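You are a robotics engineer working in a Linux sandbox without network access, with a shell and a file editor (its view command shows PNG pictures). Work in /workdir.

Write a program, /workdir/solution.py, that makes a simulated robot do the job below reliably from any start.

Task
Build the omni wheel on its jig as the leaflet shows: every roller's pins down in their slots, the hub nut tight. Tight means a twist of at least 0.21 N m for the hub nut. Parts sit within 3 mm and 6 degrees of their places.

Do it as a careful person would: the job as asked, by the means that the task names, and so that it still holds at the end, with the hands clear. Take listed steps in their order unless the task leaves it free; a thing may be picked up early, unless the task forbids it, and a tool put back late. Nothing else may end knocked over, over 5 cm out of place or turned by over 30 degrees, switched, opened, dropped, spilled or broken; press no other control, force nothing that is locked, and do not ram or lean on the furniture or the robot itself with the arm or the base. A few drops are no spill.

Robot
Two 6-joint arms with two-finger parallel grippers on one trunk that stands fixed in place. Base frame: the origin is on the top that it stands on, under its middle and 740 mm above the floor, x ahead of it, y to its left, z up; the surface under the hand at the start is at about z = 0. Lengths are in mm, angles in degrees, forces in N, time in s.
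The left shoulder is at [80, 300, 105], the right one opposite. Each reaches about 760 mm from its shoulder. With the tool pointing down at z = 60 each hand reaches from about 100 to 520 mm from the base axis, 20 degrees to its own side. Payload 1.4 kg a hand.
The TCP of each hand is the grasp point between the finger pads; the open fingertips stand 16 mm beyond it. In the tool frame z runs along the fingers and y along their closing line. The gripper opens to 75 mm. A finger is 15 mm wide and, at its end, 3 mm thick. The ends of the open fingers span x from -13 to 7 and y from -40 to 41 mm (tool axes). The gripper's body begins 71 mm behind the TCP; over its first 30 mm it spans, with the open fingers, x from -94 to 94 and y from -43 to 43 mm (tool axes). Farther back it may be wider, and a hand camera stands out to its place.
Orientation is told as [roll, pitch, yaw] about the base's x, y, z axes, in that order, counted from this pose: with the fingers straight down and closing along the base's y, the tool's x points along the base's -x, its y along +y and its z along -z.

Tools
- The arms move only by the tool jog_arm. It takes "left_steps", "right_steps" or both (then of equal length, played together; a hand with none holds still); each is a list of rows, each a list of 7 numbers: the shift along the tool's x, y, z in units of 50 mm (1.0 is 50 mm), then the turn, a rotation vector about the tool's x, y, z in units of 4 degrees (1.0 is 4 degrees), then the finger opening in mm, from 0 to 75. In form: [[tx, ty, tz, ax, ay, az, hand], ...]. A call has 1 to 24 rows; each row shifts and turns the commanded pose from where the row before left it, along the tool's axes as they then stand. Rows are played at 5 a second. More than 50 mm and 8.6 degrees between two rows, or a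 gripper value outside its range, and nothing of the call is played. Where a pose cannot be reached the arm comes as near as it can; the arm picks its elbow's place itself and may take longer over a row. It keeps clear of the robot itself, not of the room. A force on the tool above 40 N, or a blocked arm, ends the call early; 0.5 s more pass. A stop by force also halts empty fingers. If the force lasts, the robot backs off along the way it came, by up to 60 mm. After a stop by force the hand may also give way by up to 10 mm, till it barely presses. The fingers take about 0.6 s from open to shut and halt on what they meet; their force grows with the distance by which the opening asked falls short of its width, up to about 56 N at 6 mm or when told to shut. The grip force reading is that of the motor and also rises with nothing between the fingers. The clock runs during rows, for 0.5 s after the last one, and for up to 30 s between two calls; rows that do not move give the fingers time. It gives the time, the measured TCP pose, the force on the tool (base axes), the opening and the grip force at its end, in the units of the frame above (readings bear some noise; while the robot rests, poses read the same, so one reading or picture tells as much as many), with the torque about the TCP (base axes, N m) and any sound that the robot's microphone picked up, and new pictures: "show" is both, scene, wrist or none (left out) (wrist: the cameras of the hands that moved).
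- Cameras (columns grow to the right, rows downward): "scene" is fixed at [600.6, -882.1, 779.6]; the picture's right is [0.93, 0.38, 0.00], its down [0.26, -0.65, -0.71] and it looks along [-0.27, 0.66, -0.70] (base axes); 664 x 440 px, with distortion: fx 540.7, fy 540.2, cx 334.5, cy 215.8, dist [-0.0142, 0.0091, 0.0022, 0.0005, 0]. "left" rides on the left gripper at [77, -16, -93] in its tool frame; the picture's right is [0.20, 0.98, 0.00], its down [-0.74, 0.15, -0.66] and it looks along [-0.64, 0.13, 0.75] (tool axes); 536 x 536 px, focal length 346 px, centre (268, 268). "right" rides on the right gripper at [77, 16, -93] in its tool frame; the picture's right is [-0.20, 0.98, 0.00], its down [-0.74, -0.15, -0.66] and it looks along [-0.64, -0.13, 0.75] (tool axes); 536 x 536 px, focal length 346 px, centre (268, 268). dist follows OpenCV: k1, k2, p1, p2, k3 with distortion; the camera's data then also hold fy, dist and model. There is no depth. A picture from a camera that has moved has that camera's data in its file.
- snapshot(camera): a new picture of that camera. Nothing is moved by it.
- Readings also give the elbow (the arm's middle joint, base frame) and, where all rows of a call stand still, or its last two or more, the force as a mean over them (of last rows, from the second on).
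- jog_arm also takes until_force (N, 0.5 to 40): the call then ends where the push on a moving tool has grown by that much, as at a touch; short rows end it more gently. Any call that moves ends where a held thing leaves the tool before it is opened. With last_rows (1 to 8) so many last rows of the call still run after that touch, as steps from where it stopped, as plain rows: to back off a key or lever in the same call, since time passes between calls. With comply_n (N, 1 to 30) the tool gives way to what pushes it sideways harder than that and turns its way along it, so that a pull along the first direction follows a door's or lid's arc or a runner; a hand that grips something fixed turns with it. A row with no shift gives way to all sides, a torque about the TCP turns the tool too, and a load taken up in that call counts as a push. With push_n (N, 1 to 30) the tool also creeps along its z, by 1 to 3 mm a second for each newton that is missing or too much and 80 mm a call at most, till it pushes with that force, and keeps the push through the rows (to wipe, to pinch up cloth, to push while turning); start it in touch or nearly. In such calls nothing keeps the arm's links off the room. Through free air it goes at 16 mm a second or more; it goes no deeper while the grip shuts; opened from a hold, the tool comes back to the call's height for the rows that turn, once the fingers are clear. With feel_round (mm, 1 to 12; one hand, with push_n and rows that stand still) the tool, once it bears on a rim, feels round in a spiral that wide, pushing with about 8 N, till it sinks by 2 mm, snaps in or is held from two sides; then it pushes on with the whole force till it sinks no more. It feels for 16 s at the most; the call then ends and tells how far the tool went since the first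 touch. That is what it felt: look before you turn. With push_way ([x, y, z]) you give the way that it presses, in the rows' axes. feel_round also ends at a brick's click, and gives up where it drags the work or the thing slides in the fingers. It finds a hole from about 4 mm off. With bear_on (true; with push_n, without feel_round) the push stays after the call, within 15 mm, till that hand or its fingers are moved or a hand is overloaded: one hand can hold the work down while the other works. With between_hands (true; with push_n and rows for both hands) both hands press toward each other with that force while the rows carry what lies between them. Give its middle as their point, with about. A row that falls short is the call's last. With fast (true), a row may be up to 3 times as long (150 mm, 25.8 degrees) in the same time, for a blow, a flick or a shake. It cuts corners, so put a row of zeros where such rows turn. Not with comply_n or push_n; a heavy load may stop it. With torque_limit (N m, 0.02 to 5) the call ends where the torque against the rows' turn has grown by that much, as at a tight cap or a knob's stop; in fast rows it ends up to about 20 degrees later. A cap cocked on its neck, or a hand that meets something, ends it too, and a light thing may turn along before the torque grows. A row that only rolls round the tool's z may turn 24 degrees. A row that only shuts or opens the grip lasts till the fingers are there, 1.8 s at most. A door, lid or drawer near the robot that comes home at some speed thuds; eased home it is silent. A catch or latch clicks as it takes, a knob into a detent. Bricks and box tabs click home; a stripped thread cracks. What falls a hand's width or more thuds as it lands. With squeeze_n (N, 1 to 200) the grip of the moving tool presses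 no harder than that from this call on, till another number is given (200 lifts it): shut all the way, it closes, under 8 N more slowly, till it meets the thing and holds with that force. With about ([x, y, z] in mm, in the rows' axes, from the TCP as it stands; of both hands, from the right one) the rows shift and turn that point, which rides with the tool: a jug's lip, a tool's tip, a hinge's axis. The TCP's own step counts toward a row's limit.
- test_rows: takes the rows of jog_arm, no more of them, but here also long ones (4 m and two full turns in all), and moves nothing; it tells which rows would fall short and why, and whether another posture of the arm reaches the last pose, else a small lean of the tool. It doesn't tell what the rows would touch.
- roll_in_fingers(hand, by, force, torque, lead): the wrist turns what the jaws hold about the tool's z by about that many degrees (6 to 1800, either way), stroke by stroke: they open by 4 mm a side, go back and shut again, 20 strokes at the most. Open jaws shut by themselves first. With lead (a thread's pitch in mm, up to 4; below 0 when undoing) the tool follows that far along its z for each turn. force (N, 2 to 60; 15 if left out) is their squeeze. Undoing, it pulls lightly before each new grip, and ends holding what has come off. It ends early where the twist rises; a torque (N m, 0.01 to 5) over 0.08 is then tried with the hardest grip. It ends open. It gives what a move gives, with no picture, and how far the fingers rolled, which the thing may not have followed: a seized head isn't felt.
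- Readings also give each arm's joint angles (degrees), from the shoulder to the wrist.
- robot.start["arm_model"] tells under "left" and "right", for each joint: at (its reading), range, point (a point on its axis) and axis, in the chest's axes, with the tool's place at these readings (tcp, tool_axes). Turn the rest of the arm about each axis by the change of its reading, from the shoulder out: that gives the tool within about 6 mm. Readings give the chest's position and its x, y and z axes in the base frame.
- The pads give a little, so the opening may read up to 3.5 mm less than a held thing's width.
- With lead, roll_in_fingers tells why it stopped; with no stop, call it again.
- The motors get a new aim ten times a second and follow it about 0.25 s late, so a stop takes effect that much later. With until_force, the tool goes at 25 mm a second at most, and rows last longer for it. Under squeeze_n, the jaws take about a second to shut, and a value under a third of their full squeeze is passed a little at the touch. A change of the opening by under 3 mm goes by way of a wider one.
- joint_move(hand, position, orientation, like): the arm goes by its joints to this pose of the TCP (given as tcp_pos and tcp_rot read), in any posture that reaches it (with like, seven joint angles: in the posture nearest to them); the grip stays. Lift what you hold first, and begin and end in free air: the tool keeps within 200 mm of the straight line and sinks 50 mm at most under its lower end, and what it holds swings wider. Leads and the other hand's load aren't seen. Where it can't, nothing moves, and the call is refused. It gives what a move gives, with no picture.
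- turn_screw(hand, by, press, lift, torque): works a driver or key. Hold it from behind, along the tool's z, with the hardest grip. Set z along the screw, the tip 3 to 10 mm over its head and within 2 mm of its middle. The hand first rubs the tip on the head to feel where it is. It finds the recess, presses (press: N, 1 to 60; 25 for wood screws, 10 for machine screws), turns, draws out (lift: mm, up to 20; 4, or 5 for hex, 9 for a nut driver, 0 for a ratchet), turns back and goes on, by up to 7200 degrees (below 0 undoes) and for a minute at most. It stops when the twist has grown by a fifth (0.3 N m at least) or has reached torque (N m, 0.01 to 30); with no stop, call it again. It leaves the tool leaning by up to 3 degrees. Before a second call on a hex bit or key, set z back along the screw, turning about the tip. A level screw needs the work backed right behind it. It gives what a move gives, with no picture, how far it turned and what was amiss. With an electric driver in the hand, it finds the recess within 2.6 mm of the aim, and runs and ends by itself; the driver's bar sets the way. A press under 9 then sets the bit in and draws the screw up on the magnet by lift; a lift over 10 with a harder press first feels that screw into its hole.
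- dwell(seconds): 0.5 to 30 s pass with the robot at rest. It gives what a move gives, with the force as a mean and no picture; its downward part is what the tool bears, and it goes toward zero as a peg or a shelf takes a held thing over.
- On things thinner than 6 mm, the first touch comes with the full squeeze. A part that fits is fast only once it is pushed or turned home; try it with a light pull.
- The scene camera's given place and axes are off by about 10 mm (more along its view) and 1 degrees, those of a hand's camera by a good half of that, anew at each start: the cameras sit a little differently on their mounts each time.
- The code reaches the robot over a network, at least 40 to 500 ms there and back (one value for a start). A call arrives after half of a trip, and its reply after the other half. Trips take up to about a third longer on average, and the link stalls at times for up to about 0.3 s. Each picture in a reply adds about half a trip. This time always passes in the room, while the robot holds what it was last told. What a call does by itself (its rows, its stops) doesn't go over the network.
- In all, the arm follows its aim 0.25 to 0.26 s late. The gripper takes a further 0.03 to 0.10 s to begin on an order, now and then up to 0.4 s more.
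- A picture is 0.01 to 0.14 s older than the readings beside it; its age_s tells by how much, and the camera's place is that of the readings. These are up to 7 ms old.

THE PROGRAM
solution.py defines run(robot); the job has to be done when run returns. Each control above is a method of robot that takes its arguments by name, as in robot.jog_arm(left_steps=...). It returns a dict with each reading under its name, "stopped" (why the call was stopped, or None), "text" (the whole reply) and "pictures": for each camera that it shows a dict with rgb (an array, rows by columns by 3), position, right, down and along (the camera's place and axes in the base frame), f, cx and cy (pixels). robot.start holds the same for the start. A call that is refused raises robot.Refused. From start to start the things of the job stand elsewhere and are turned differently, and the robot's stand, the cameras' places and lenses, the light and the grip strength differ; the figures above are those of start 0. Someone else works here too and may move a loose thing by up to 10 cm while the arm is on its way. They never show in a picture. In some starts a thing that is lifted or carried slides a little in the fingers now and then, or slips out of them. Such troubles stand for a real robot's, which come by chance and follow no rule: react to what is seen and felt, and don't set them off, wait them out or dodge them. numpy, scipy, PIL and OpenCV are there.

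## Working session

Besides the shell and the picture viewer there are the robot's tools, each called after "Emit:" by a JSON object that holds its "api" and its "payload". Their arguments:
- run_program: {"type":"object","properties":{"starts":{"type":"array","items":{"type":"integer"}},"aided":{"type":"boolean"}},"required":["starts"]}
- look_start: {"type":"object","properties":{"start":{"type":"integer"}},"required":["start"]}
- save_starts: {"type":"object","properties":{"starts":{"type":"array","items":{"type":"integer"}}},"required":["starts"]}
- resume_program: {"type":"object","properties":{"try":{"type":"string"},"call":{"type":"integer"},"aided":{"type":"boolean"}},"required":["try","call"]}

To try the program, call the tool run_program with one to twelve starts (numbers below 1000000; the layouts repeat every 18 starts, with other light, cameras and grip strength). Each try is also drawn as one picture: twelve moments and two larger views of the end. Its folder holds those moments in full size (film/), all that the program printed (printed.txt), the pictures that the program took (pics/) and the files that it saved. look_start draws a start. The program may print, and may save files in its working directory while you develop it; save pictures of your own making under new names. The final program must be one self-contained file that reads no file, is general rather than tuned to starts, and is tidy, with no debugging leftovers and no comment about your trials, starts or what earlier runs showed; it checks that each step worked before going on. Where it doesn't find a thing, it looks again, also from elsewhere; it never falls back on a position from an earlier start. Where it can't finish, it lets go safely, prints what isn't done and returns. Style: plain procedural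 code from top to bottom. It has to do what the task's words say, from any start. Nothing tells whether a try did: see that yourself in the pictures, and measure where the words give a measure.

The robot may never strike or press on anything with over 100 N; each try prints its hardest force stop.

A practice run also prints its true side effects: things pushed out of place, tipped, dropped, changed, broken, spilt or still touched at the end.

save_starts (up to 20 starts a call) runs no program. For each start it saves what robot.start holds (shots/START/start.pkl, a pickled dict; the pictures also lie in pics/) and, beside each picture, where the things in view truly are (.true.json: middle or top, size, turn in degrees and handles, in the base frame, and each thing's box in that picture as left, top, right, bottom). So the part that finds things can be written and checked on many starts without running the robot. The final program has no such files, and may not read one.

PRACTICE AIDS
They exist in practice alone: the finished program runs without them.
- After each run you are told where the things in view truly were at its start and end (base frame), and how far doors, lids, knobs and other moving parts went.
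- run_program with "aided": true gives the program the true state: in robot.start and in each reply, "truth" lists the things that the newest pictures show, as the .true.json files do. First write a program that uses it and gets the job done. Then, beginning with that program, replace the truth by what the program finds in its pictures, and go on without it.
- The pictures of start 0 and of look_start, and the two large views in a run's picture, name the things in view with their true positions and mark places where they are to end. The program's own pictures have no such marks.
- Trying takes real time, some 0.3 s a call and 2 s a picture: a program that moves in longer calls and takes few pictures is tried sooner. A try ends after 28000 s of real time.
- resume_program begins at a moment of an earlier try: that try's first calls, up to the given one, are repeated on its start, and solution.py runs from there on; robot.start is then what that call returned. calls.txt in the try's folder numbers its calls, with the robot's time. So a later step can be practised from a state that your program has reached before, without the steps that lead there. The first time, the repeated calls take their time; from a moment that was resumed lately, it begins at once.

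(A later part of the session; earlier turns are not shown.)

```bash
cd /workdir; grep -n "CHECKPOINT\|TROUBLE\|FELL\|pull\|STOP\|take" runs/040_start123/log.txt | cut -c1-260 | tail -40; tail -40 runs/040_start123/log.txt | cut -c1-260
```

```text
102: 248.1 c140 p58 CHECKPOINT roller04 cpu 39
105: 254.5 c142 p59 take roller [ -1.5   0.8 -43.2  -0.4  -0.2  -0.1] at [ 287.2 -105.4   18.2] [-0.0  0.0  1.0]
106: 256.7 c144 p60 take roller [  0.5   0.9 -21.4   0.1   0.1  -0.2] at [ 287.1 -104.9   16.8] [-0.0  0.0  1.0]
107: 260.2 c146 p60 take settled [ 0.3 -0.6 -0.4 -0.3 -0.2  0.0] [-63.3  50.8  53.4  72.2   3.7  48.7]
127: 287.4 c166 p69 CHECKPOINT middle cpu 42
131: 293.4 c170 p71 take: not where it was
133: 293.4 c170 p71 CHECKPOINT middle cpu 43
138: 306.1 c176 p74 take middle [ -3.5  -1.9 -46.9  -0.4   0.4   0.4] at [153.1 172.9   1.7] [-0.0  0.0  1.0]
139: 308.5 c178 p75 take middle [-0.8 -0.9 -7.2  0.3 -0.1 -0.3] at [152.8 172.6   1.8] [-0.0  0.0  1.0]
140: 313.5 c181 p75 take settled [-0.5  0.7 -0.5  1.9  2.0  0.0] [-52.9 -20.8 139.2  65.5  15.4  94.9]
162: 348.7 c206 p87 CHECKPOINT roller10 cpu 47
165: 354.6 c208 p88 take roller [ -0.4   4.3 -42.0  -0.5  -0.2   0.1] at [200.4 -70.1  18.6] [-0.0  0.0  1.0]
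166: 356.5 c210 p89 take roller [  1.3   1.9 -17.7   0.0   0.2  -0.0] at [200.6 -70.2  18.4] [-0.0  0.0  1.0]
167: 361.6 c213 p89 take settled [ 0.1  0.0  1.0  0.1  0.5 -0.0] [-70.5  43.6  66.8  75.3   6.4  42.0]
181: 389.6 c233 p98 CHECKPOINT roller11 cpu 49
186: 400.2 c238 p100 take roller [ -1.5   0.3 -47.8   0.1   0.0   0.5] at [ 559.0 -117.9   13.3] [-0.0  0.0  1.0]
187: 402.3 c240 p101 take roller [  2.0  -0.6 -18.4   0.3  -0.0  -0.1] at [ 558.9 -118.5   12.7] [-0.0  0.0  1.0]
188: 405.8 c242 p101 take settled [ 0.8  0.2  0.1  0.1 -0.1 -0.1] [17.3 56.9 43.6 72.0  5.8 96.7]
201: 429.2 c260 p109 CHECKPOINT roller12 cpu 52
204: 435.6 c262 p110 take roller [ -2.9   1.2 -46.2   0.1  -0.0   0.9] at [ 514.1 -127.8   12.6] [-0.0  0.0  1.0]
205: 437.8 c264 p111 take roller [  3.9   0.6 -20.8  -0.3   0.0   0.2] at [ 513.9 -126.4   12.5] [-0.0  0.0  1.0]
206: 442.9 c267 p111 take settled [ 0.7  0.4 -0.7  0.9 -0.1  0.0] [ 18.3  51.3  53.4  72.2 -20.7 -82.0]
220: 467.2 c285 p119 CHECKPOINT roller13 cpu 55
223: 471.6 c287 p120 take roller [ -4.6   0.9 -50.7   0.3  -0.2   0.6] at [ 606.8 -110.7   13.3] [-0.0  0.0  1.0]
224: 473.8 c289 p121 take roller [ -1.5   1.3 -17.9   0.0  -0.2  -0.2] at [ 606.1 -110.5   14.9] [-0.0  0.0  1.0]
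225: 478.9 c292 p121 take settled [ 0.3  0.0 -1.1  0.1  0.0  0.1] [ 23.0  57.8  43.9  57.7  -0.9 -78.5]
237: 500.9 c307 p127 CHECKPOINT roller14 cpu 56
240: 508.6 c310 p128 take roller [ -1.1   7.2 -47.4  -0.1  -0.1  -0.3] at [ 648.2 -101.0   11.9] [-0.0 -0.0  1.0]
241: 510.8 c312 p129 take roller [ -2.0  -0.6 -19.9   0.1   0.1   0.0] at [647.5 -99.9  12.2] [-0.0 -0.0  1.0]
242: 519.1 c317 p129 take settled [ 2.0  0.4  1.3  0.8 -0.3 -0.1] [13.8 58.7 47.5 45.1 -3.8 93.8]
265: 555.0 c343 p141 CHECKPOINT cover cpu 58
271: 571.7 c350 p144 take cover [ -5.2  -3.8 -48.7   0.2  -0.5  -0.1] at [482.6 141.1  -0.2] [0.0 0.0 1.0]
272: 574.1 c352 p145 take cover [ 1.1  1.6 -7.0 -0.0  0.4 -0.1] at [482.8 140.8  -0.0] [ 0.0 -0.0  1.0]
273: 575.9 c353 p145 take settled [ 0.4  0.3 -0.1 -0.1  0.3  0.1] [-20.5  38.3  74.8  52.2  -1.9  -8.0]
295: 618.7 c381 p158 CHECKPOINT nut cpu 63
299: 624.7 c383 p159 pulls 0 999
300: 624.7 c383 p159 pulls 0 999
301: 624.7 c383 p159 pulls 0 999
302: 624.7 c383 p159 TROUBLE Traceback (most recent call last):
321: 641.2 c384 p159 CHECKPOINT end cpu 75
 603.6 c369 p152    miss [ 0.9 -0.3 43.0 -0.1  1.3  0.2] held [ 6.3  0.1 26.4] wheel [402.4  39.1   0.3  -0.2  -0.1  -0.9] [ 0.4 -0.1 -0.3] 33.40
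 606.4 c371 p153    miss [ 0.3  0.1 44.2 -0.3  1.5 -0.1] held [ 6.3  0.1 26.4] wheel [402.8  39.2  -0.2  -0.0  -0.3  -0.8] [-1.3  0.6 -0.8] 33.40
 609.7 c372 p153   sink 28.10 1
 609.7 c373 p154    miss [-0.4  1.1 26.3 -0.1  0.4 -0.1] held [ 6.4  0.1 26.4] wheel [402.7  39.0  -0.2  -0.1  -0.4  -0.8] [ 1.2 -0.4 -0.1] 33.40
 609.7 c373 p154  line up 11 [0.0 0.0 0.0 0.0 0.0 0.0]
 609.7 c374 p155    miss [-0.4  1.1 26.3 -0.1  0.4 -0.1] held [ 6.4  0.1 26.4] wheel [402.8  39.0  -0.2  -0.1  -0.4  -0.8] [ 1.2 -0.4 -0.1] 33.40
 612.1 c376 p156    miss [0.0 0.9 9.4 0.2 0.3 0.2] held [ 6.3  0.1 26.4] wheel [402.8  39.0  -0.2  -0.1  -0.4  -0.8] [ 0.6  0.0 -0.5] 33.40
 615.0 c377 p156   sink 0 1
 615.0 c378 p157    miss [ 0.3 -0.2  1.2 -0.1  1.0 -0.1] held [ 6.1  0.1 26.5] wheel [402.8  39.0  -0.2  -0.1  -0.4  -0.8] [-1.5  1.1 -0.5] 33.40
 618.7 c381 p158 IN PLACE cover [ 0.2 -0.4  0.7  0.1  0.2 -0.2]
 618.7 c381 p158 IN PLACE cover [ 0.2 -0.4  0.7  0.1  0.2 -0.2]
 618.7 c381 p158 STRAYS cover []
 618.7 c381 p158 IN PLACE cover [ 0.2 -0.4  0.7  0.1  0.2 -0.2]
 618.7 c381 p158 CHECKPOINT nut cpu 63
 618.7 c381 p158 travel left [  -6.0   25.0   68.0   47.0    0.0 -108.0] 3
 624.7 c383 p159 collar 2.10 0 -24.80
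 624.7 c383 p159 PLAN nut inf [747.9 243.6  -0.7] 0
 624.7 c383 p159 pulls 0 999
 624.7 c383 p159 pulls 0 999
 624.7 c383 p159 pulls 0 999
 624.7 c383 p159 TROUBLE Traceback (most recent call last):
  File "solution.py", line 2190, in run
    print(f'The wheel is built; the nut took a twist of {build(robot):.2f} N m.')
                                                         ~~~~~^^^^^^^
  File "solution.py", line 2170, in build
    if not any(add_part(robot, 'nut') for _ in range(4)):
           ~~~^^^^^^^^^^^^^^^^^^^^^^^^^^^^^^^^^^^^^^^^^^
  File "solution.py", line 2170, in <genexpr>
    if not any(add_part(robot, 'nut') for _ in range(4)):
               ~~~~~~~~^^^^^^^^^^^^^^
  File "solution.py", line 2025, in add_part
    fetched = fetch(robot, kind, [PLACES[kind]])
  File "solution.py", line 1871, in fetch
    return draw_nearer(robot, thing)
  File "solution.py", line 1763, in draw_nearer
    raise RuntimeError(f"the {NAMES[thing['kind']]} is out of reach")
RuntimeError: the nut is out of reach

 624.7 c383 p159 park left [  0.0 -28.0  90.0  68.0   0.0   0.0] True
 641.2 c384 p159 CHECKPOINT end cpu 75
```

```bash
cd /workdir; cat src/f_plan.py
```

```text
# ---------------------------------------------------------------- choosing grips

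WIDTH = {'roller': 2 * BARREL, 'middle': 26.0, 'cover': 34.8, 'nut': 2 * NUT_RADIUS}
SQUEEZE = {'roller': 30, 'middle': 35, 'cover': 30, 'nut': 25}
STROKE_OPENING, PINCH_OPENING = 42, 50
RIGHTING = {15: 0, 45: 6, 97: 25, 180: 60}     # tilts at which a toppled nut may be set down, and a cost for each
AWKWARD = 14              # a cost above which a thing had better be set down on the way and taken anew


def toppled(thing):
    return thing['kind'] == 'nut' and lean(thing['pose']) > 45


def holds(thing):
    """Ways to hold a thing: its poses in the tool's frame, and a cost for each."""
    kind = thing['kind']
    if toppled(thing):      # across its rim from any side, or else by its two faces
        slant, height = grid(np.arange(-180, 180, 5), (NUT_MIDDLE, 4.5))
        across = shift(1, 0, 10.5) @ DOWN @ turn(1, slant) @ shift(0, 0, -height)
        by_faces = shift(1, 0, 10.5) @ turn(0, [90, -90]) @ shift(0, 0, -NUT_HEIGHT / 2)
        return np.vstack([across, by_faces]), np.r_[NUT_MIDDLE - height, 6, 6]
    if kind == 'roller':
        slant, shallow = grid(np.arange(-10, 46, 5), (0, 1))
        return shift(-1, 0, 10 + 3 * shallow) @ DOWN @ turn(1, slant), np.abs(slant) / 5 + 8 * shallow
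    slant, spin = grid(np.arange(0, 56, 5), np.arange(0, 72, 12) if kind != 'nut' else [0])
    floor = {'middle': MIDDLE_FACE + 1, 'cover': 10.3, 'nut': 3.5}[kind]
    x = 1 + slant / 15
    height = floor + (7 - x) * np.sin(np.radians(slant)) + 5 * np.cos(np.radians(slant))
    return shift(x, 0, 11) @ DOWN @ turn(1, slant) @ shift(0, 0, -height) @ turn(2, spin), slant / 5


def spins(kind):
    """The turns that leave a thing as it is, and a cost for each."""
    if kind == 'roller':
        yaw, roll = grid((0, 180), np.arange(-36, 37, 4))
        return turn(2, yaw) @ turn(0, roll), np.abs(roll) / 6
    yaw = np.arange(0, 360, 12.0 if kind == 'nut' else 72.0)
    return turn(2, yaw), np.zeros(len(yaw))


def shun(hand, tool):
    """Notes a pose of the tool at which something went wrong."""
    ARM[hand]['shunned'].append(posture_for(hand, tool))
    log('SHUN', hand, ARM[hand]['shunned'][-1])  #DBG


def shunned(hand, postures):
    """A cost for being near such poses."""
    return sum(np.maximum(24 - 1.5 * effort(postures - posture), 0) for posture in ARM[hand]['shunned'])


def grip_costs(hand, kind, place, held, rise, opening, but=None, spare=6):
    """For each hold and each turn of a thing at a place: the tool's pose and how awkward it is.

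    The hand has to get there, to rise from there and to draw back along its fingers, best with so many degrees to spare.
    """
    turns, turn_cost = spins(kind)
    tools = place @ turns[None] @ inverse(held)[:, None]
    askew = np.abs(tools[..., 2, 1]) * (kind == 'nut')
    ok = (tools[..., 2, 2] < 0) & (askew < 0.3)
    stations = posture_for(hand, np.array([tools[ok], shift(0, 0, rise) @ tools[ok], tools[ok] @ shift(0, 0, -28)]))
    room = slack(hand, stations).min(0)
    ok[ok], postures, room = room > 1, stations[0][room > 1], room[room > 1]
    cost = np.full(ok.shape, np.inf)
    if ok.any():
        body, fingers = (gap.min(1) for gap in gaps(hand, postures, opening, standing_solids(but)))
        cost[ok] = (2.5 * np.maximum(4 - fingers, 0) ** 2 + 0.1 * np.maximum(16 - body, 0) ** 2 + 0.8 * np.maximum(spare - room, 0) ** 2
                    + np.abs(postures[:, 4]) / 15 + shunned(hand, postures) + np.where((fingers < 0.3) | (body < 3), np.inf, 0))
    return tools, cost + turn_cost + 30 * askew


def take_costs(hand, thing, but=None):
    kind = thing['kind']
    held, hold_cost = holds(thing)
    tools, cost = grip_costs(hand, kind, resting(thing), held, put_rise(kind, thing['pose']), WIDTH[kind] + 8, but or thing)
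    return tools, cost + hold_cost[:, None]


def in_holder(pose):
    return any(apart(cradle, pose) < 10 for cradle in WORLD['cradles'])


def lies_flat(thing):
    return lean(thing['pose']) < (18 if thing['kind'] == 'nut' and not on_wheel(thing['pose']) else 7)


def grounded(pose):
    """A nut's pose, raised or lowered till it touches the bench."""
    return shift(0, 0, -carry(pose, NUT_RIMS)[:, 2].min()) @ pose


def resting(thing):
    """A loose thing's pose with the errors of tilt and height taken out, if it lies flat."""
    pose = thing['pose']
    if toppled(thing):
        return grounded(pose) if abs((pose - grounded(pose))[2, 3]) < 12 else pose
    if thing['kind'] != 'roller':
        return level(pose, 0) if lies_flat(thing) and abs(pose[2, 3]) < 12 else shift(0, 0, max(-pose[2, 3], 0)) @ pose
    if lies_flat(thing) and not on_wheel(pose):
        return level(pose, IN_HOLDER if in_holder(pose) else BARREL)
    return shift(0, 0, max(BARREL + 3 - pose[2, 3], 0)) @ upright(pose, np.array([0, 0, 1.0]))


def upright(pose, up):
    """A roller's pose turned about its axis so that its z is as near this direction as can be."""
    out = pose.copy()
    out[:3, 1] = unit(np.cross(up, pose[:3, 0]))
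    out[:3, 2] = np.cross(pose[:3, 0], out[:3, 1])
    return out


def put_rise(kind, place):
    """How far straight above a place a thing is free to be carried."""
    return SHAFT_TOP + 6 - place[2, 3] if kind != 'roller' and on_wheel(place) else 22


def put_costs(hand, kind, place, held, but=None):
    """As grip_costs, for laying a thing down.

    A plate or the nut may come to sit a little tilted in the fingers. A plate held at a slant would hide the wheel from the camera.
    """
    tools, cost = grip_costs(hand, kind, place, held, put_rise(kind, place), WIDTH[kind] + 6, but, 6 if kind == 'roller' else 7.5)
    blind = kind in ('middle', 'cover') and on_wheel(place)
    return tools, cost + blind * np.clip(2.5 * (167 - lean(held)), 0, 35)[:, None]


def transfer_costs(things, places, but=None):
    """How awkward it is to bring each thing to each place, with each hand and hold."""
    kind = things[0]['kind']
    held = holds(things[0])[0]
    costs = np.full((len(things), len(places), len(HANDS), len(held)), np.inf)
    for side, hand in enumerate(HANDS):
        takes = np.array([take_costs(hand, thing, but)[1].min(1) + 8 * thing['failed'] for thing in things])
        if np.isfinite(takes).any():
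            puts = np.array([put_costs(hand, kind, place, held, but)[1].min(1) for place in places])
            costs[:, :, side] = takes[:, None] + puts + 2 * ARM[hand]['parked']
    return costs


def bare_spots(kind):
    """Places where the fixed camera shows bare bench, with room to set down a thing of this kind."""
    view, radius = WORLD['scene'], RIM if kind in ('middle', 'cover') else 25
    points = at_height(np.stack(grid(np.arange(40, 561, 36), np.arange(-640, 641, 36)), 1), 0)
    reach = np.min([np.linalg.norm(points[:, :2] - BASE[hand], axis=1) for hand in HANDS], 0)
    room = distances(points[:, None] + [0, 0, 10], np.array([radius]), standing_solids())[:, 1:].min(1)
    spots = []
    for point in points[(reach > 170) & (reach < 470) & (room > 22)]:
        patch = at_height(np.vstack([ring(radius + 25, 16), ring(radius / 2, 6)]) + point[:2], 0)
        if (in_sight(view, patch) * sample(view['bench'], project(view, patch))[0]).min() > 0.4:
            spots.append(shift(*point))
    spots = sorted(spots, key=lambda spot: apart(spot, WORLD['wheel']))[:48]
    if kind == 'roller':
        return [spot @ shift(0, 0, BARREL) @ turn(2, yaw) for spot in spots[::2] for yaw in (0, 60, 120)]
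    return spots


def hooks(hand, thing):
    """Poses of the tool that get hold of a thing too far to take, their headings, and a cost for each.

    A plate is pinched by the head of a spoke; behind anything else go the shut fingertips.
    """
    kind, pose = thing['kind'], resting(thing)
    if kind in ('middle', 'cover'):
        yaw, skew, slant = grid(np.arange(0, 360, 72), (-14, -7, 0, 7, 14), np.arange(24, 56, 2))
        head = pose @ turn(2, yaw) @ shift(-55.5, 0, 13 if kind == 'middle' else 2) @ turn(2, skew)
        tools = head @ shift(3, 0, 0) @ turn(1, -slant) @ DOWN @ shift(-7, 0, -FINGERTIP)
        return tools, heading(pose) + yaw + skew, slant + np.abs(skew) / 3
    yaw, roll, slant, beyond = grid(np.arange(-30, 31, 10), (-85, 85), np.arange(39, 64, 3), np.arange(20, 33, 4))
    ahead = shift(*pose[:2, 3], 0) @ turn(2, azimuth(hand, pose[:3, 3]) + yaw)
    tools = ahead @ shift(beyond, 0, 8) @ turn(1, -slant) @ DOWN @ turn(2, roll) @ shift(4, 0, -FINGERTIP)
    return tools, azimuth(hand, pose[:3, 3]) + yaw, slant - 2 * beyond + np.abs(yaw) / 5


def plan_pull(thing, short):
    """The hand, the tool's pose and the shift that draw a far thing nearer, or None. The arm may fall so far short."""
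    solids, plans, is_plate = standing_solids(thing), [], thing['kind'] in ('middle', 'cover')
    for hand in HANDS:
        tools, headings, cost = hooks(hand, thing)
        reached = shift(*-short * turn(2, headings)[:, :3, 0].T) @ tools
        for aside, length in zip(*grid(np.array([0, -12, 12]) * (1 + is_plate), (100, 70))):
            pulls, afterwards = shift(*-length * turn(2, headings + aside)[:, :3, 0].T), {}
            stations = posture_for(hand, np.array([reached, pulls @ tools, shift(0, 0, 14 * (not is_plate)) @ reached]))
            for k in np.flatnonzero(slack(hand, stations).min(0) > 3):
                track = at_height(thing['pose'][:2, 3] + np.outer((0.5, 1), pulls[k, :2, 3]), 8)
                clear = distances(track[None], np.full(2, RIM if is_plate else 22), solids)[0, 1:].min()
                body, fingers = gaps(hand, stations[:2, k], PINCH_OPENING * is_plate, solids)
                room = min(body[:, 0].min(), body[:, 1:].min(), fingers[:, 1:].min(), clear)
                if room > 0:
                    if headings[k] not in afterwards:
                        afterwards[headings[k]] = min(take_costs(hand, dict(thing, pose=pulls[k] @ thing['pose']), thing)[1].min(), 40)
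                    total = cost[k] + abs(aside) / 3 + afterwards[headings[k]] + 0.1 * max(18 - room, 0) ** 2 + shunned(hand, stations[0, k])
                    plans.append((total, hand, tools[k], pulls[k]))
    log('pulls', len(plans), min([p[0] for p in plans] + [999]))  #DBG
    return min(plans, key=lambda plan: plan[0])[1:] if plans else None


def plan_strokes(nut):
    """The hand and the hold that turn the nut best, the yaw at which a stroke begins and how far it goes."""
    held, hold_cost = holds(nut)
    plans = []
    for hand in HANDS:
        costs = grip_costs(hand, 'nut', WORLD['wheel'] @ PLACES['nut'], held, THREAD_START + 4, STROKE_OPENING, nut)[1]
        for hold, extra, cost in zip(held, hold_cost, costs):
            easy, step = np.tile(cost[::-1] < 12, 2), 360 / len(cost)
            runs = [np.argmin(np.r_[easy[k:k + len(cost)], False]) for k in range(len(cost))]
            span = min(step * (max(runs) - 1), 192)
            first = 360 - step * (np.argmax(runs) + 1 + (max(runs) - 1 - span / step) // 2)
            plans.append((span - 8 * extra + 30 * (hand == WORLD['seen by']), hand, hold, first, span))
    return max(plans, key=lambda plan: plan[0])[1:]
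```

```bash
cd /workdir; cat src/g_job.py
```

```text
# ---------------------------------------------------------------- taking and putting

def see_loose(view, thing):
    """Measures a loose thing that the hand has come to. Tells whether it is about where it was."""
    before = thing['pose']
    if thing['kind'] == 'roller':
        tilt = 6 if on_wheel(before) or not lies_flat(thing) else 0.3
        pose, share = or_propped(view, *fit_roller(view, before, [8, 8, 6, 0.1, tilt, 10], (20, 12, 8, 5, 3)))
        sketch(view, pose, roller_outline(view), f'r{share:.2f}')  #DBG
        pose = pose if share > 0.7 else None
    else:
        pose = fit_shape(view, thing['kind'], before)
    if pose is not None and thing['kind'] == 'nut':
        pose = either_way_up(view, pose)
    if pose is None:
        thing['sure'] = False
        scan(view, (thing['kind'],))
        return False
    if thing['kind'] == 'roller' and in_holder(before) and lean(pose) < 7:
        moved = shift(*(pose - before)[:2, 3], 0)
        WORLD['cradles'] = [moved @ cradle if in_row(before, cradle) else cradle for cradle in WORLD['cradles']]
        for other in WORLD['loose']:
            if other['kind'] == 'roller' and in_row(before, other['pose']):
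                other['pose'] = moved @ other['pose']
    thing['pose'] = pose
    return apart(pose, before) < 16 and abs(heading(inverse(before) @ pose)) < 12 and lean(inverse(before) @ pose) < 15


def holding(hand):
    held = ARM[hand]['held']
    return held is not None and ARM[hand]['opening'] > (9 if held['kind'] == 'nut' else 15)


def see_held(view, bare=True):
    """Measures how the hand holds its load. Tells whether it could."""
    held = ARM[view['hand']]['held']
    guess = view['tool'] @ held['pose']
    if held['kind'] == 'roller':
        pose, share = fit_roller(view, guess, [2, 1, 2, 0.1, 2, 2], (), bare)
        if share < 0.85:
            fits = [fit_roller(view, guess @ turn(1, pitch), [4, 1.5, 4, 0.1, 6, 2], (14, 9, 5, 3), bare) for pitch in (0, 15, -15)]
            pose, share = max([(pose, share + 0.05)] + fits, key=lambda f: f[1])
        sketch(view, pose, roller_outline(view, bare), f'held {share:.2f}')  #DBG
        pose = upright(pose, -view['tool'][:3, 2]) if share > 0.6 else None
    else:
        pose = fit_shape(view, held['kind'], guess)
    if pose is not None:
        held['pose'] = inverse(view['tool']) @ pose
    return pose is not None


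def settle_on(robot, hand, target, point, tolerance, rounds=3):
    """Trims the posture, by the readings, until a frame on the tool is at the target."""
    for _ in range(rounds):
        miss = to_step(inverse(target) @ tool_now(hand) @ point)
        if np.hypot(*miss[:2]) < tolerance and abs(miss[2]) < 1.6 * tolerance and abs(miss[5]) < 2 * tolerance:
            return
        glide(robot, hand, [solve(hand, target, point, SHOULDER_AND_WRIST if abs(miss[2]) > tolerance else WRIST)])


def let_go(robot, hand, loose=True):
    """Opens the fingers and draws back along them. What they held is then to be looked for there."""
    held = ARM[hand]['held']
    if loose:
        pose = level(tool_now(hand) @ held['pose'], BARREL * (held['kind'] == 'roller'))
        WORLD['loose'].append({'kind': held['kind'], 'pose': pose, 'sure': False, 'failed': 0})
    set_grip(robot, hand, max(WIDTH[held['kind']], ARM[hand]['opening']) + 7, 3)
    ARM[hand]['held'] = None
    move(robot, hand, tool_now(hand) @ shift(0, 0, -28))


def approach(robot, hand, thing, tool, opening, back, over):
    """Brings the tool near a pose at a thing: so far back along the fingers and so far over it.

    Gives that pose as the thing is seen from there, or None.
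    """
    grip = inverse(resting(thing)) @ tool
    hovers = posture_for(hand, shift(0, 0, over) @ tool @ shift(0, 0, -np.arange(44 - over // 2, 20, -4)))
    thing['failed'] += 1
    if not travel(robot, hand, hovers[np.argmax(slack(hand, hovers) > 2)], opening, tool):
        return shun(hand, tool)
    for nearer in (True, False):
        if not see_loose(look(robot, hand), thing):
            log('take: not where it was')  #DBG
            return None if thing['sure'] else shun(hand, tool)
        goal = (level(thing['pose'], thing['pose'][2, 3]) if lies_flat(thing) else thing['pose']) @ grip
        log('take', thing['kind'], to_step(inverse(goal) @ tool_now(hand)), 'at', thing['pose'][:3, 3], thing['pose'][2, :3])  #DBG
        if nearer:
            move(robot, hand, shift(0, 0, over) @ goal @ shift(0, 0, -back))
    return goal


def close_in(robot, hand, goal):
    """Brings the fingertips the last bit of the way. Tells whether they got there; if not, they draw back."""
    def distance():
        return np.linalg.norm((goal - tool_now(hand))[:3, 3])

    pinch = shift(*(goal @ [0, 0, 11, 1])[:3])
    if distance() > 12:
        move(robot, hand, goal)
    if distance() < 16:
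        settle_on(robot, hand, pinch, inverse(goal) @ pinch, 0.9, 4)
    log('take settled', to_step(inverse(pinch) @ tool_now(hand) @ inverse(goal) @ pinch), posture_now(hand))  #DBG
    if distance() < 10:
        return True
    log('FELL SHORT')  #DBG
    shun(hand, goal)
    move(robot, hand, tool_now(hand) @ shift(0, 0, -28))
    return False


def take(robot, hand, thing, hold):
    """Picks a thing up. Tells whether the hand now holds it."""
    kind, arm = thing['kind'], ARM[hand]
    held = holds(thing)[0][hold]
    tools, cost = (a[hold] for a in take_costs(hand, thing))
    if not np.isfinite(cost.min()):
        return False
    spare, back, over = (8, 20, 0) if kind == 'roller' else (16, 0, 8)
    goal = approach(robot, hand, thing, tools[cost.argmin()], WIDTH[kind] + spare, back, over)
    if goal is None or not close_in(robot, hand, goal):
        return False
    set_grip(robot, hand, 0, squeeze_n=SQUEEZE[kind])
    WORLD['loose'] = [t for t in WORLD['loose'] if t is not thing]
    arm['held'], goal = {'kind': kind, 'pose': held}, tool_now(hand)
    if holding(hand):
        move(robot, hand, shift(0, 0, put_rise(kind, thing['pose'])) @ goal)
    if holding(hand) and see_held(look(robot, hand)):
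        log('held', arm['opening'], to_step(inverse(held) @ arm['held']['pose']))  #DBG
        arm['held']['from'] = goal @ arm['held']['pose']
        return True
    log('take: not held', arm['opening'])  #DBG
    shun(hand, goal)
    if holding(hand):
        move(robot, hand, goal, touch=True)
    let_go(robot, hand)
    return False


def draw_nearer(robot, thing):
    """Slides a thing that is too far to take towards an arm. Seen from afar, it may seem farther than it is."""
    plan = plan_pull(thing, 0) or plan_pull(thing, 12) or plan_pull(thing, 24)
    if plan is None:
        raise RuntimeError(f"the {NAMES[thing['kind']]} is out of reach")
    (hand, tool, pull), pinched = plan, thing['kind'] in ('middle', 'cover')
    prepare(robot, hand)
    goal = approach(robot, hand, thing, tool, PINCH_OPENING if pinched else 1, 20, 0 if pinched else 14)
    if goal is None or (pinched and not close_in(robot, hand, goal)):
        return
    if pinched:
        set_grip(robot, hand, 0, squeeze_n=20)
        goal = tool_now(hand)
    else:
        move(robot, hand, shift(0, 0, 14) @ goal)
        goal = shift(0, 0, -3) @ goal
        move(robot, hand, goal, touch=True)
    look(robot, hand)  #DBG
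    glide(robot, hand, along(hand, shift(*np.outer(pull[:3, 3], np.linspace(0.1, 1, 16))) @ goal), touch=True)
    look(robot, hand)  #DBG
    log('pulled', to_step(inverse(pull @ goal) @ tool_now(hand)), ARM[hand]['opening'], ARM[hand]['force'])  #DBG
    if pinched:
        set_grip(robot, hand, PINCH_OPENING, 3)
    move(robot, hand, shift(0, 0, 30) @ tool_now(hand))
    thing.update(pose=pull @ thing['pose'], sure=False, failed=0)


def carry_over(robot, hand, place):
    """Carries the load to above a place. Gives the turn with which it will go there, or None."""
    held = ARM[hand]['held']
    tools, cost = (a[0] for a in put_costs(hand, held['kind'], place, held['pose'][None]))
    for k in np.argsort(cost)[:3]:
        above = shift(0, 0, put_rise(held['kind'], place)) @ tools[k]
        if np.isfinite(cost[k]) and holding(hand) and travel(robot, hand, posture_for(hand, above), onward=tools[k]) and holding(hand):
            return spins(held['kind'])[0][k]
        if holding(hand):
            shun(hand, tools[k] if np.isfinite(cost[k]) else held['from'] @ inverse(held['pose']))
    return None


def set_down(robot, hand, places):
    """Lays the load at the first of these places that the hand can bring it to, or else back where it was taken."""
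    held = ARM[hand]['held']
    for place in places:
        spin = carry_over(robot, hand, place)
        if spin is not None:
            place = place @ spin
            break
    else:
        place = held['from']
        above = posture_for(hand, shift(0, 0, put_rise(held['kind'], place)) @ place @ inverse(held['pose']))
        if holding(hand) and not (slack(hand, above) > 0 and travel(robot, hand, above)) and holding(hand):
            raise RuntimeError(f"the {NAMES[held['kind']]} cannot be laid down")
    if holding(hand):
        settle_on(robot, hand, shift(0, 0, put_rise(held['kind'], place)) @ place, held['pose'], 1)
        see_held(look(robot, hand))
        move(robot, hand, shift(0, 0, -2) @ place @ inverse(held['pose']), shake=TREMOR, touch=True)
        look(robot, hand)  #DBG
    let_go(robot, hand)
    look(robot, hand)  #DBG


def put_aside(robot, hand):
    """Lays a load that could not be mounted on the bench, or a roller back in its holder, to be taken anew."""
    held, places = ARM[hand]['held'], []
    log('PUT ASIDE', holding(hand))  #DBG
    if holding(hand):
        move(robot, hand, shift(0, 0, max(put_rise(held['kind'], tool_now(hand) @ held['pose']), 10)) @ tool_now(hand))
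    if holding(hand) and not (held['kind'] == 'roller' and in_holder(held['from'])):
        places = sorted(bare_spots(held['kind']), key=lambda place: put_costs(hand, held['kind'], place, held['pose'][None])[1].min())
    set_down(robot, hand, places[:6])


def right_nut(robot, thing):
    """Takes a toppled nut and sets it down a stage nearer to upright.

    From its face it goes onto its rim, and from there to a tilt at which it falls onto its collar.
    Where neither can be done, it goes to a handier place as it lies.
    """
    survey(robot, ())
    spots = sorted(bare_spots('nut'), key=lambda spot: apart(spot, thing['pose']) / 4 + min(
        abs(np.linalg.norm(spot[:2, 3] - BASE[hand]) - 330) for hand in HANDS))
    ways = [(tilt, spot @ turn(2, yaw) @ grounded(turn(1, tilt))) for spot in spots[:18:3] for yaw in range(0, 360, 30) for tilt in RIGHTING]
    if not ways:
        raise RuntimeError('there is no room to right the toppled nut')
    costs = transfer_costs([thing], [place for _, place in ways], thing)[0] + np.reshape([RIGHTING[tilt] for tilt, _ in ways], (-1, 1, 1))
    if not np.isfinite(costs).any():
        return thing.update(sure=False, failed=0)
    way, side, hold = np.unravel_index(costs.argmin(), costs.shape)
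    log('RIGHTING', lean(thing['pose']), '->', ways[way][0], costs.min(), HANDS[side], hold, ways[way][1][:3, 3])  #DBG
    prepare(robot, HANDS[side])
    if take(robot, HANDS[side], thing, hold):
        set_down(robot, HANDS[side], [ways[k][1] for k in np.argsort(costs[:, side, hold])[:6]])


def fetch(robot, kind, slots, later=()):
    """Takes a thing that suits one of the slots, leaving those that the later slots need.

    Gives the hand and the slot's index, or None if it has to be tried again.
    """
    things = find_loose(robot, kind)
    things = [thing for thing in things if on_wheel(thing['pose'])] or things
    costs = transfer_costs(things, [WORLD['wheel'] @ slot for slot in [*slots, *later]], things[0] if len(things) == 1 else None)
    best = costs.min((2, 3))
    due = np.arange(best.shape[1]) < len(slots)
    pairs = zip(*linear_sum_assignment(np.minimum(best, 200) * (1 + 0.1 * due) - 1000 * due))
    row, index = min((pair for pair in pairs if pair[1] < len(slots)), key=lambda pair: best[pair])
    thing, costs, spots = things[row], costs[row, index] - 8 * things[row]['failed'], None
    log('PLAN', kind, costs.min(), thing['pose'][:3, 3], index)  #DBG
    easiest = min(take_costs(hand, thing)[1].min() for hand in HANDS)
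    far = min(np.linalg.norm(thing['pose'][:2, 3] - BASE[hand]) for hand in HANDS) > 580
    if far and easiest > 2 * AWKWARD and not in_holder(thing['pose']):
        return draw_nearer(robot, thing)
    if toppled(thing):
        return right_nut(robot, thing)
    if costs.min() > AWKWARD * (4 if kind == 'roller' else 1):     # on the bare bench a roller may roll away
        survey(robot, ())
        places = bare_spots(kind)
        if places:
            first = transfer_costs([dict(thing, failed=0)], places, thing)[0]
            second = transfer_costs([dict(thing, pose=place, failed=0) for place in places], [WORLD['wheel'] @ slots[index]], thing)[:, 0]
            total = first.min((1, 2)) + second.min((1, 2))
            log('RELAY', total.min(), places[total.argmin()][:3, 3])  #DBG
            if total.min() < costs.min() - 4:
                costs, spots = first[total.argmin()], [places[k] for k in np.argsort(total)[:6]]
    if not np.isfinite(costs.min()):
        log('NOPLAN')  #DBG
        for other in WORLD['loose']:
            if apart(other['pose'], thing['pose']) < 110:
                other.update(sure=False, failed=0)
        WORLD['cradles'] = [cradle for cradle in WORLD['cradles'] if not 10 < apart(cradle, thing['pose']) < 110]
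        return None
    side, hold = np.unravel_index(costs.argmin(), costs.shape)
    hand = HANDS[side]
    prepare(robot, hand)
    if not take(robot, hand, thing, hold):
        return None
    if spots is not None:
        return set_down(robot, hand, spots)
    return hand, index


# ---------------------------------------------------------------- mounting

LEAD = 1.0                # a held roller looks farther from the camera than it is: by about so much along its axis
NUDGES = np.array([[0, 0], [0.7, 0], [-0.7, 0], [0, 0.7], [0, -0.7], [1.3, 0], [-1.3, 0]])


def measure(robot, hand, slot, bare=True):
    """Looks at the load and the wheel. Gives the load's target, its frame on the tool and how far it is off."""
    view, held = look(robot, hand), ARM[hand]['held']
    see_held(view, bare)
    load = view['tool'] @ held['pose'] @ held['unrolled']
    if held['kind'] in ('roller', 'nut') or load[2, 3] > SHAFT_STEP + 5:     # lower down a plate hides the wheel
        see_wheel(view, [(held['kind'], load)] * (held['kind'] != 'roller'))
    if held['kind'] in ('roller', 'nut') and WORLD['seen by'] != hand:
        follow_wheel(view)
    target = WORLD['last seen'] @ slot
    miss = to_step(inverse(target) @ load)
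    log('   miss', miss, 'held', to_step(held['pose'])[:3], 'wheel', to_step(WORLD['last seen']), ARM[hand]['force'], ARM[hand]['opening'])  #DBG
    return target, inverse(view['tool']) @ load, miss


def line_up(robot, hand, slot, height, tolerance):
    """Brings the load to this height right above its slot. Gives the last measurement, or None."""
    for tries_left in range(6, -1, -1):
        if not holding(hand):
            return None
        target, point, miss = measure(robot, hand, slot)
        goal = target @ shift(0, 0, height)
        if WORLD['seen by'] != hand and tries_left < 5:
            return None
        if not tries_left:
            break
        if WORLD['seen by'] != hand:
            move(robot, hand, shift(0, 0, 12) @ tool_now(hand))
        elif abs(miss[2] - height) > 5 or np.hypot(*miss[:2]) > 6 or np.hypot(*miss[3:5]) > 2.5:
            move(robot, hand, goal @ inverse(point))
        elif abs(miss[2] - height) > 2:
            glide(robot, hand, [solve(hand, goal, point, SHOULDER_AND_WRIST)], shake=TREMOR)
        elif np.hypot(*miss[:2]) > tolerance or abs(miss[5]) > min(2 * tolerance, 1.4):
            glide(robot, hand, [solve(hand, goal, point, WRIST)], shake=TREMOR)
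        else:
            break
    return (target, point, miss) if np.hypot(*miss[:2]) < 3 else None


def sink(robot, hand, slot, sight, height, limit):
    """Lowers the load to this height. Gives the last measurement, or None if it stays above the limit."""
    for wiggle in (1, 1.5, 2)[:2 if height else 3]:
        target, point, miss = sight
        goal = target @ shift(0, 0, height - wiggle + (height > 0))
        way = straight(hand, goal @ inverse(point), 6) if miss[2] - height > 12 else [solve(hand, goal, point, SHOULDER_AND_WRIST)]
        glide(robot, hand, way, shake=TREMOR * wiggle, touch=True)
        log('  sink', height, wiggle)  #DBG
        if not holding(hand):
            break
        sight = measure(robot, hand, slot, bare=False)
        if sight[2][2] < (limit if height or wiggle > 1 else 2.2):
            return sight
    return None


def descent(hand, kind, slot):
    """The stages of a load's way down: height and tolerance for lining up, the heights to sink to with their limits, the nudges."""
    if kind == 'roller':
        return [(15.5, 0.5, [(7, 10.5), (0, 4)], shift(ARM[hand]['lead'] + np.array([0, 0.7, -0.7, 1.4, -1.4, 0.35, -0.35]), 0, 0))]
    tip, step = SHAFT_TOP - slot[2, 3], SHAFT_STEP - slot[2, 3]
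    if kind == 'nut':
        return [(tip + 4, 0.4, [(tip - 4.5, tip - 2), (THREAD_START, THREAD_START + 4)], shift(*0.7 * NUDGES.T, 0))]
    onto_shaft = [(tip - 10, tip - 5)] + [(step - 4, step - 1)] * (kind == 'middle')
    return [(tip + 4, 0.8, onto_shaft, shift(*NUDGES.T, 0)), (11, 1.3, [(0, 2.2)], turn(2, NUDGES[:, 0] + NUDGES[:, 1] / 2))]


def mount(robot, hand, slot):
    """Lowers the load onto its place on the wheel and lets go. What does not go down is laid aside."""
    kind = ARM[hand]['held']['kind']
    spin = carry_over(robot, hand, WORLD['wheel'] @ slot)
    if spin is None:
        return put_aside(robot, hand)
    slot, WORLD['seen by'] = slot @ turn(2, heading(spin)), None
    ARM[hand]['held']['unrolled'] = inverse(spin) @ turn(2, heading(spin))
    for clear, tolerance, heights, nudges in descent(hand, kind, slot):
        for nudge in nudges:
            log(' line up', clear, to_step(nudge))  #DBG
            sight = line_up(robot, hand, slot @ nudge, clear, tolerance)
            for height, limit in heights:
                sight = sight and sink(robot, hand, slot @ nudge if height or kind == 'roller' else slot, sight, height, limit)
            if sight or not holding(hand) or WORLD['seen by'] is None:
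                break
        if not sight:
            if holding(hand):
                shun(hand, WORLD['wheel'] @ slot @ inverse(ARM[hand]['held']['pose']))
            return put_aside(robot, hand)
    if kind == 'roller':
        ARM[hand]['lead'] = (ARM[hand]['lead'] + nudge[0, 3]) / 2
    let_go(robot, hand, loose=False)
    return True


def fill_layer(robot, layer):
    """Lays rollers into the five pairs of slots, until a look at the whole wheel shows all of them down."""
    for _ in range(24):
        empty = [k for k in range(5) if (layer, k) not in WORLD['seated']]
        strays = [t for t in WORLD['loose'] if t['kind'] == 'roller' and t['sure'] and on_wheel(t['pose']) and t['pose'][2, 3] > JIG_TOP]
        if not empty and not strays:
            return
        checkpoint(robot, f'roller{layer}{5 - len(empty)}')  #DBG
        fetched = fetch(robot, 'roller', [seat(layer, k) for k in empty or [0]], [seat(1, k) for k in range(5 - 5 * layer)])
        if fetched and not empty:
            put_aside(robot, fetched[0])
        elif fetched:
            hand, k = fetched[0], empty[fetched[1]]
            view = mount(robot, hand, seat(layer, k)) and look(robot, hand)
            seated = view and see_wheel(view) is not None and roller_is_seated(view, seat(layer, k))
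            if seated:
                WORLD['seated'].append((layer, k))
            if not seated or len(empty) == 1:
                check_rollers(robot)
    raise RuntimeError('the rollers do not go down into their slots')


def add_part(robot, kind):
    """Sets a plate or the nut onto the shaft. Tells whether it is in its place."""
    for _ in range(8):
        checkpoint(robot, kind)  #DBG
        fetched = fetch(robot, kind, [PLACES[kind]])
        if fetched:
            mount(robot, fetched[0], PLACES[kind])
            if check_part(robot, fetched[0], kind):
                WORLD['loose'] = [thing for thing in WORLD['loose'] if thing['kind'] != kind]
                return True
            if not any(thing['kind'] == kind and thing['sure'] for thing in WORLD['loose']):
                break
    return False


# ---------------------------------------------------------------- the nut

TWIST = 0.45              # N m to be read at rest: well over the 0.21 asked for, as the reading bears friction


def nut_height(robot, hand, guess):
    """How far above the cover the nut sits on the shaft, or None."""
    view = look(robot, hand)
    place = PLACES['nut'] @ shift(0, 0, guess)
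    wheel = see_wheel(view, [('nut', WORLD['last seen'] @ place)])
    pose = None if wheel is None else fit_shape(view, 'nut', wheel @ place)
    log('nut', true('hub nut'), None if wheel is None else to_step(wheel))  #DBG
    return (inverse(wheel @ PLACES['nut']) @ pose)[2, 3] if is_in_place('nut', pose) else None


def twist(hand, nut):
    """The torque, in N m, with which the hand turns the nut clockwise."""
    lever = (tool_now(hand) - nut)[:3, 3] / 1000
    return (ARM[hand]['torque'] + np.cross(lever, ARM[hand]['force']))[2]


def run_down(robot, hand, nut, poses, nearly_down):
    """Turns the gripped nut through these poses of the tool. Tells whether it resisted.

    Nearly down, the twist is read at rest every few degrees, lest the fingers slide off.
    """
    if nearly_down:
        pieces = [poses[k:k + 2] for k in range(0, len(poses), 2)]
        return any(not glide(robot, hand, along(hand, piece), touch=True) or twist(hand, nut) > 0.15 for piece in pieces)
    return not glide(robot, hand, along(hand, poses), touch=True, torque_limit=0.15) or twist(hand, nut) > 0.15


def pull_tight(robot, hand, nut, hold):
    """Turns the gripped nut on in small steps. Gives the greatest twist that was read."""
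    most = 0
    for angle in range(4, 41, 4):
        if not glide(robot, hand, along(hand, nut @ shift(0, 0, -1.5) @ turn(2, [-angle]) @ inverse(hold)), touch=True):
            break
        most = max(most, twist(hand, nut))
        log('  twist', angle, twist(hand, nut), heading(inverse(nut) @ tool_now(hand) @ hold), ARM[hand]['opening'])  #DBG
        if most > TWIST or (angle >= 12 and most < 0.09):
            break
    return most


def tighten_nut(robot):
    """Runs the nut down stroke by stroke and pulls it tight. Gives the twist that was read."""
    checkpoint(robot, 'tighten')  #DBG
    thing = {'kind': 'nut', 'pose': WORLD['wheel'] @ PLACES['nut'] @ shift(0, 0, THREAD_START), 'sure': True, 'failed': 0}
    WORLD['loose'].append(thing)
    hand, hold, first, span = plan_strokes(thing)
    log('strokes', hand, to_step(hold), first, span)  #DBG
    prepare(robot, hand)
    slot, angles = PLACES['nut'] @ turn(2, first), np.linspace(0, span, int(span / 7.5) + 2)
    strokes = along(hand, WORLD['wheel'] @ slot @ turn(2, -angles) @ inverse(hold))
    park(robot, OTHER[hand], sum((arm_solids(hand, posture) for posture in strokes[::4]), []))
    hover = WORLD['wheel'] @ slot @ shift(0, 0, THREAD_START) @ inverse(hold) @ shift(0, 0, -28)
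    if span < 24 or not travel(robot, hand, posture_for(hand, hover), STROKE_OPENING):
        raise RuntimeError('there is no room to turn the nut')
    height, press, drift, snug, unseen = THREAD_START, 1.5, None, False, 0
    for _ in range(int(3600 / span) + 12):
        seen = nut_height(robot, hand, height)
        unseen = unseen + 1 if seen is None else 0
        if unseen > 3:
            break
        if seen is not None:
            press, height = (min(press + 0.5, 4) if seen > height - 0.15 and seen > 2 else 1.5), seen
        wheel = WORLD['last seen']
        nut = level(wheel @ slot, (wheel @ slot)[2, 3] + height)
        if np.linalg.norm((tool_now(hand) @ hold - nut)[:3, 3]) > 6:
            move(robot, hand, nut @ inverse(hold))
        settle_on(robot, hand, nut, hold, 1.2, 2)
        set_grip(robot, hand, 0, squeeze_n=200 if snug else 35)
        log('regrip', to_step(inverse(nut) @ tool_now(hand) @ hold), ARM[hand]['opening'])  #DBG
        ARM[hand]['held'] = {'kind': 'nut', 'pose': hold}
        poses = shift(*np.outer(np.zeros(3) if drift is None else drift, angles / span)) @ nut @ turn(2, -angles) @ inverse(hold)
        gripped = 25 < ARM[hand]['opening'] < 32
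        if gripped and snug:
            reached = pull_tight(robot, hand, nut, hold)
            if reached > TWIST and height < 1.5:
                let_go(robot, hand, loose=False)
                return reached
            if reached > TWIST:     # it binds before it is down: ease it back
                glide(robot, hand, along(hand, nut @ turn(2, [0, 6, 12]) @ inverse(hold)), touch=True)
            snug = reached > 0.12
        elif gripped:
            snug = run_down(robot, hand, nut, shift(0, 0, -press) @ poses[1:], height < 1.7)
            log('turned', snug, twist(hand, nut), ARM[hand]['opening'], to_step(inverse(nut) @ tool_now(hand) @ hold))  #DBG
        set_grip(robot, hand, STROKE_OPENING, 3)
        ARM[hand]['held'] = None
        step = np.abs((poses - tool_now(hand))[:, :3, :3]).sum((1, 2)).argmin()
        if drift is None and step == len(poses) - 1 and nut_height(robot, hand, height) is not None:
            drift = ((WORLD['last seen'] - wheel) @ [0, 0, JIG_TOP, 1])[:3]
        glide(robot, hand, along(hand, poses[max(step - 1, 0)::-1]))
    move(robot, hand, tool_now(hand) @ shift(0, 0, -28))
    raise RuntimeError('the nut does not get tight')


# ---------------------------------------------------------------- the job

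def set_up(robot):
    """Reads the start, finds each hand's camera on its mount and the leaflet, and lifts the hands."""
    start, scene = robot.start, robot.start['pictures']['scene']
    WORLD.update({'leaflet': None, 'wheel': None, 'seen by': None, 'stage': 'hub', 'seated': [], 'loose': [], 'cradles': [],
                  'edges': {}, 'gain': colour_gain(scene), 'scene_fix': np.eye(4), 'camera': np.array(scene['position'], float)})
    for hand in HANDS:
        ARM[hand] = {'offset': np.zeros(6), 'shift': np.zeros(3), 'grip': 75.0, 'held': None, 'parked': False, 'shunned': [], 'lead': LEAD}
    note(start)
    for hand in HANDS:
        picture, arm = start['pictures'][hand], ARM[hand]
        arm['gain'] = colour_gain(picture)
        arm['eye'], _ = find_eye(make_view(picture, arm['gain'], camera_pose(picture)), read_pose(start, hand), arm['opening'])
        take_aim(start, hand)
    WORLD['leaflet'] = find_leaflet(scene_view(scene))
    for hand in HANDS:
        glide(robot, hand, [raised(hand, posture_now(hand), 175)])


def add_layer(robot, layer, plate):
    """Five rollers and the plate over them. If the plate does not go down, the rollers are checked again."""
    for _ in range(4):
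        fill_layer(robot, layer)
        if add_part(robot, plate):
            WORLD['stage'] = plate
            return
        check_rollers(robot)
    raise RuntimeError(f'the {NAMES[plate]} does not go down')


def build(robot):
    set_up(robot)
    find_wheel(robot)
    add_layer(robot, 0, 'middle')
    add_layer(robot, 1, 'cover')
    if not any(add_part(robot, 'nut') for _ in range(4)):
        raise RuntimeError('the nut does not go onto the shaft')
    return tighten_nut(robot)


def withdraw(robot, hand):
    """Lays down what the hand may still hold and folds the arm away."""
    held = ARM[hand]['held']
    try:
        if held is not None and 'from' in held:
            put_aside(robot, hand)
        elif held is not None:
            let_go(robot, hand)
        park(robot, hand)
    except (RuntimeError, robot.Refused) as trouble:
        print(f'The {hand} hand stays where it is: {trouble}.')


def run(robot):
    try:
        print(f'The wheel is built; the nut took a twist of {build(robot):.2f} N m.')
    except Exception as trouble:
        import traceback; log('TROUBLE', traceback.format_exc())  #DBG
        plates = {'hub': 'both plates', 'middle': 'the cover plate', 'cover': 'no plate'}[WORLD.get('stage', 'hub')]
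        print(f"Not finished: {trouble}. Still to mount: {10 - len(WORLD.get('seated', []))} rollers and {plates}; the nut is not tight.")
    for hand in HANDS:
        withdraw(robot, hand)
```

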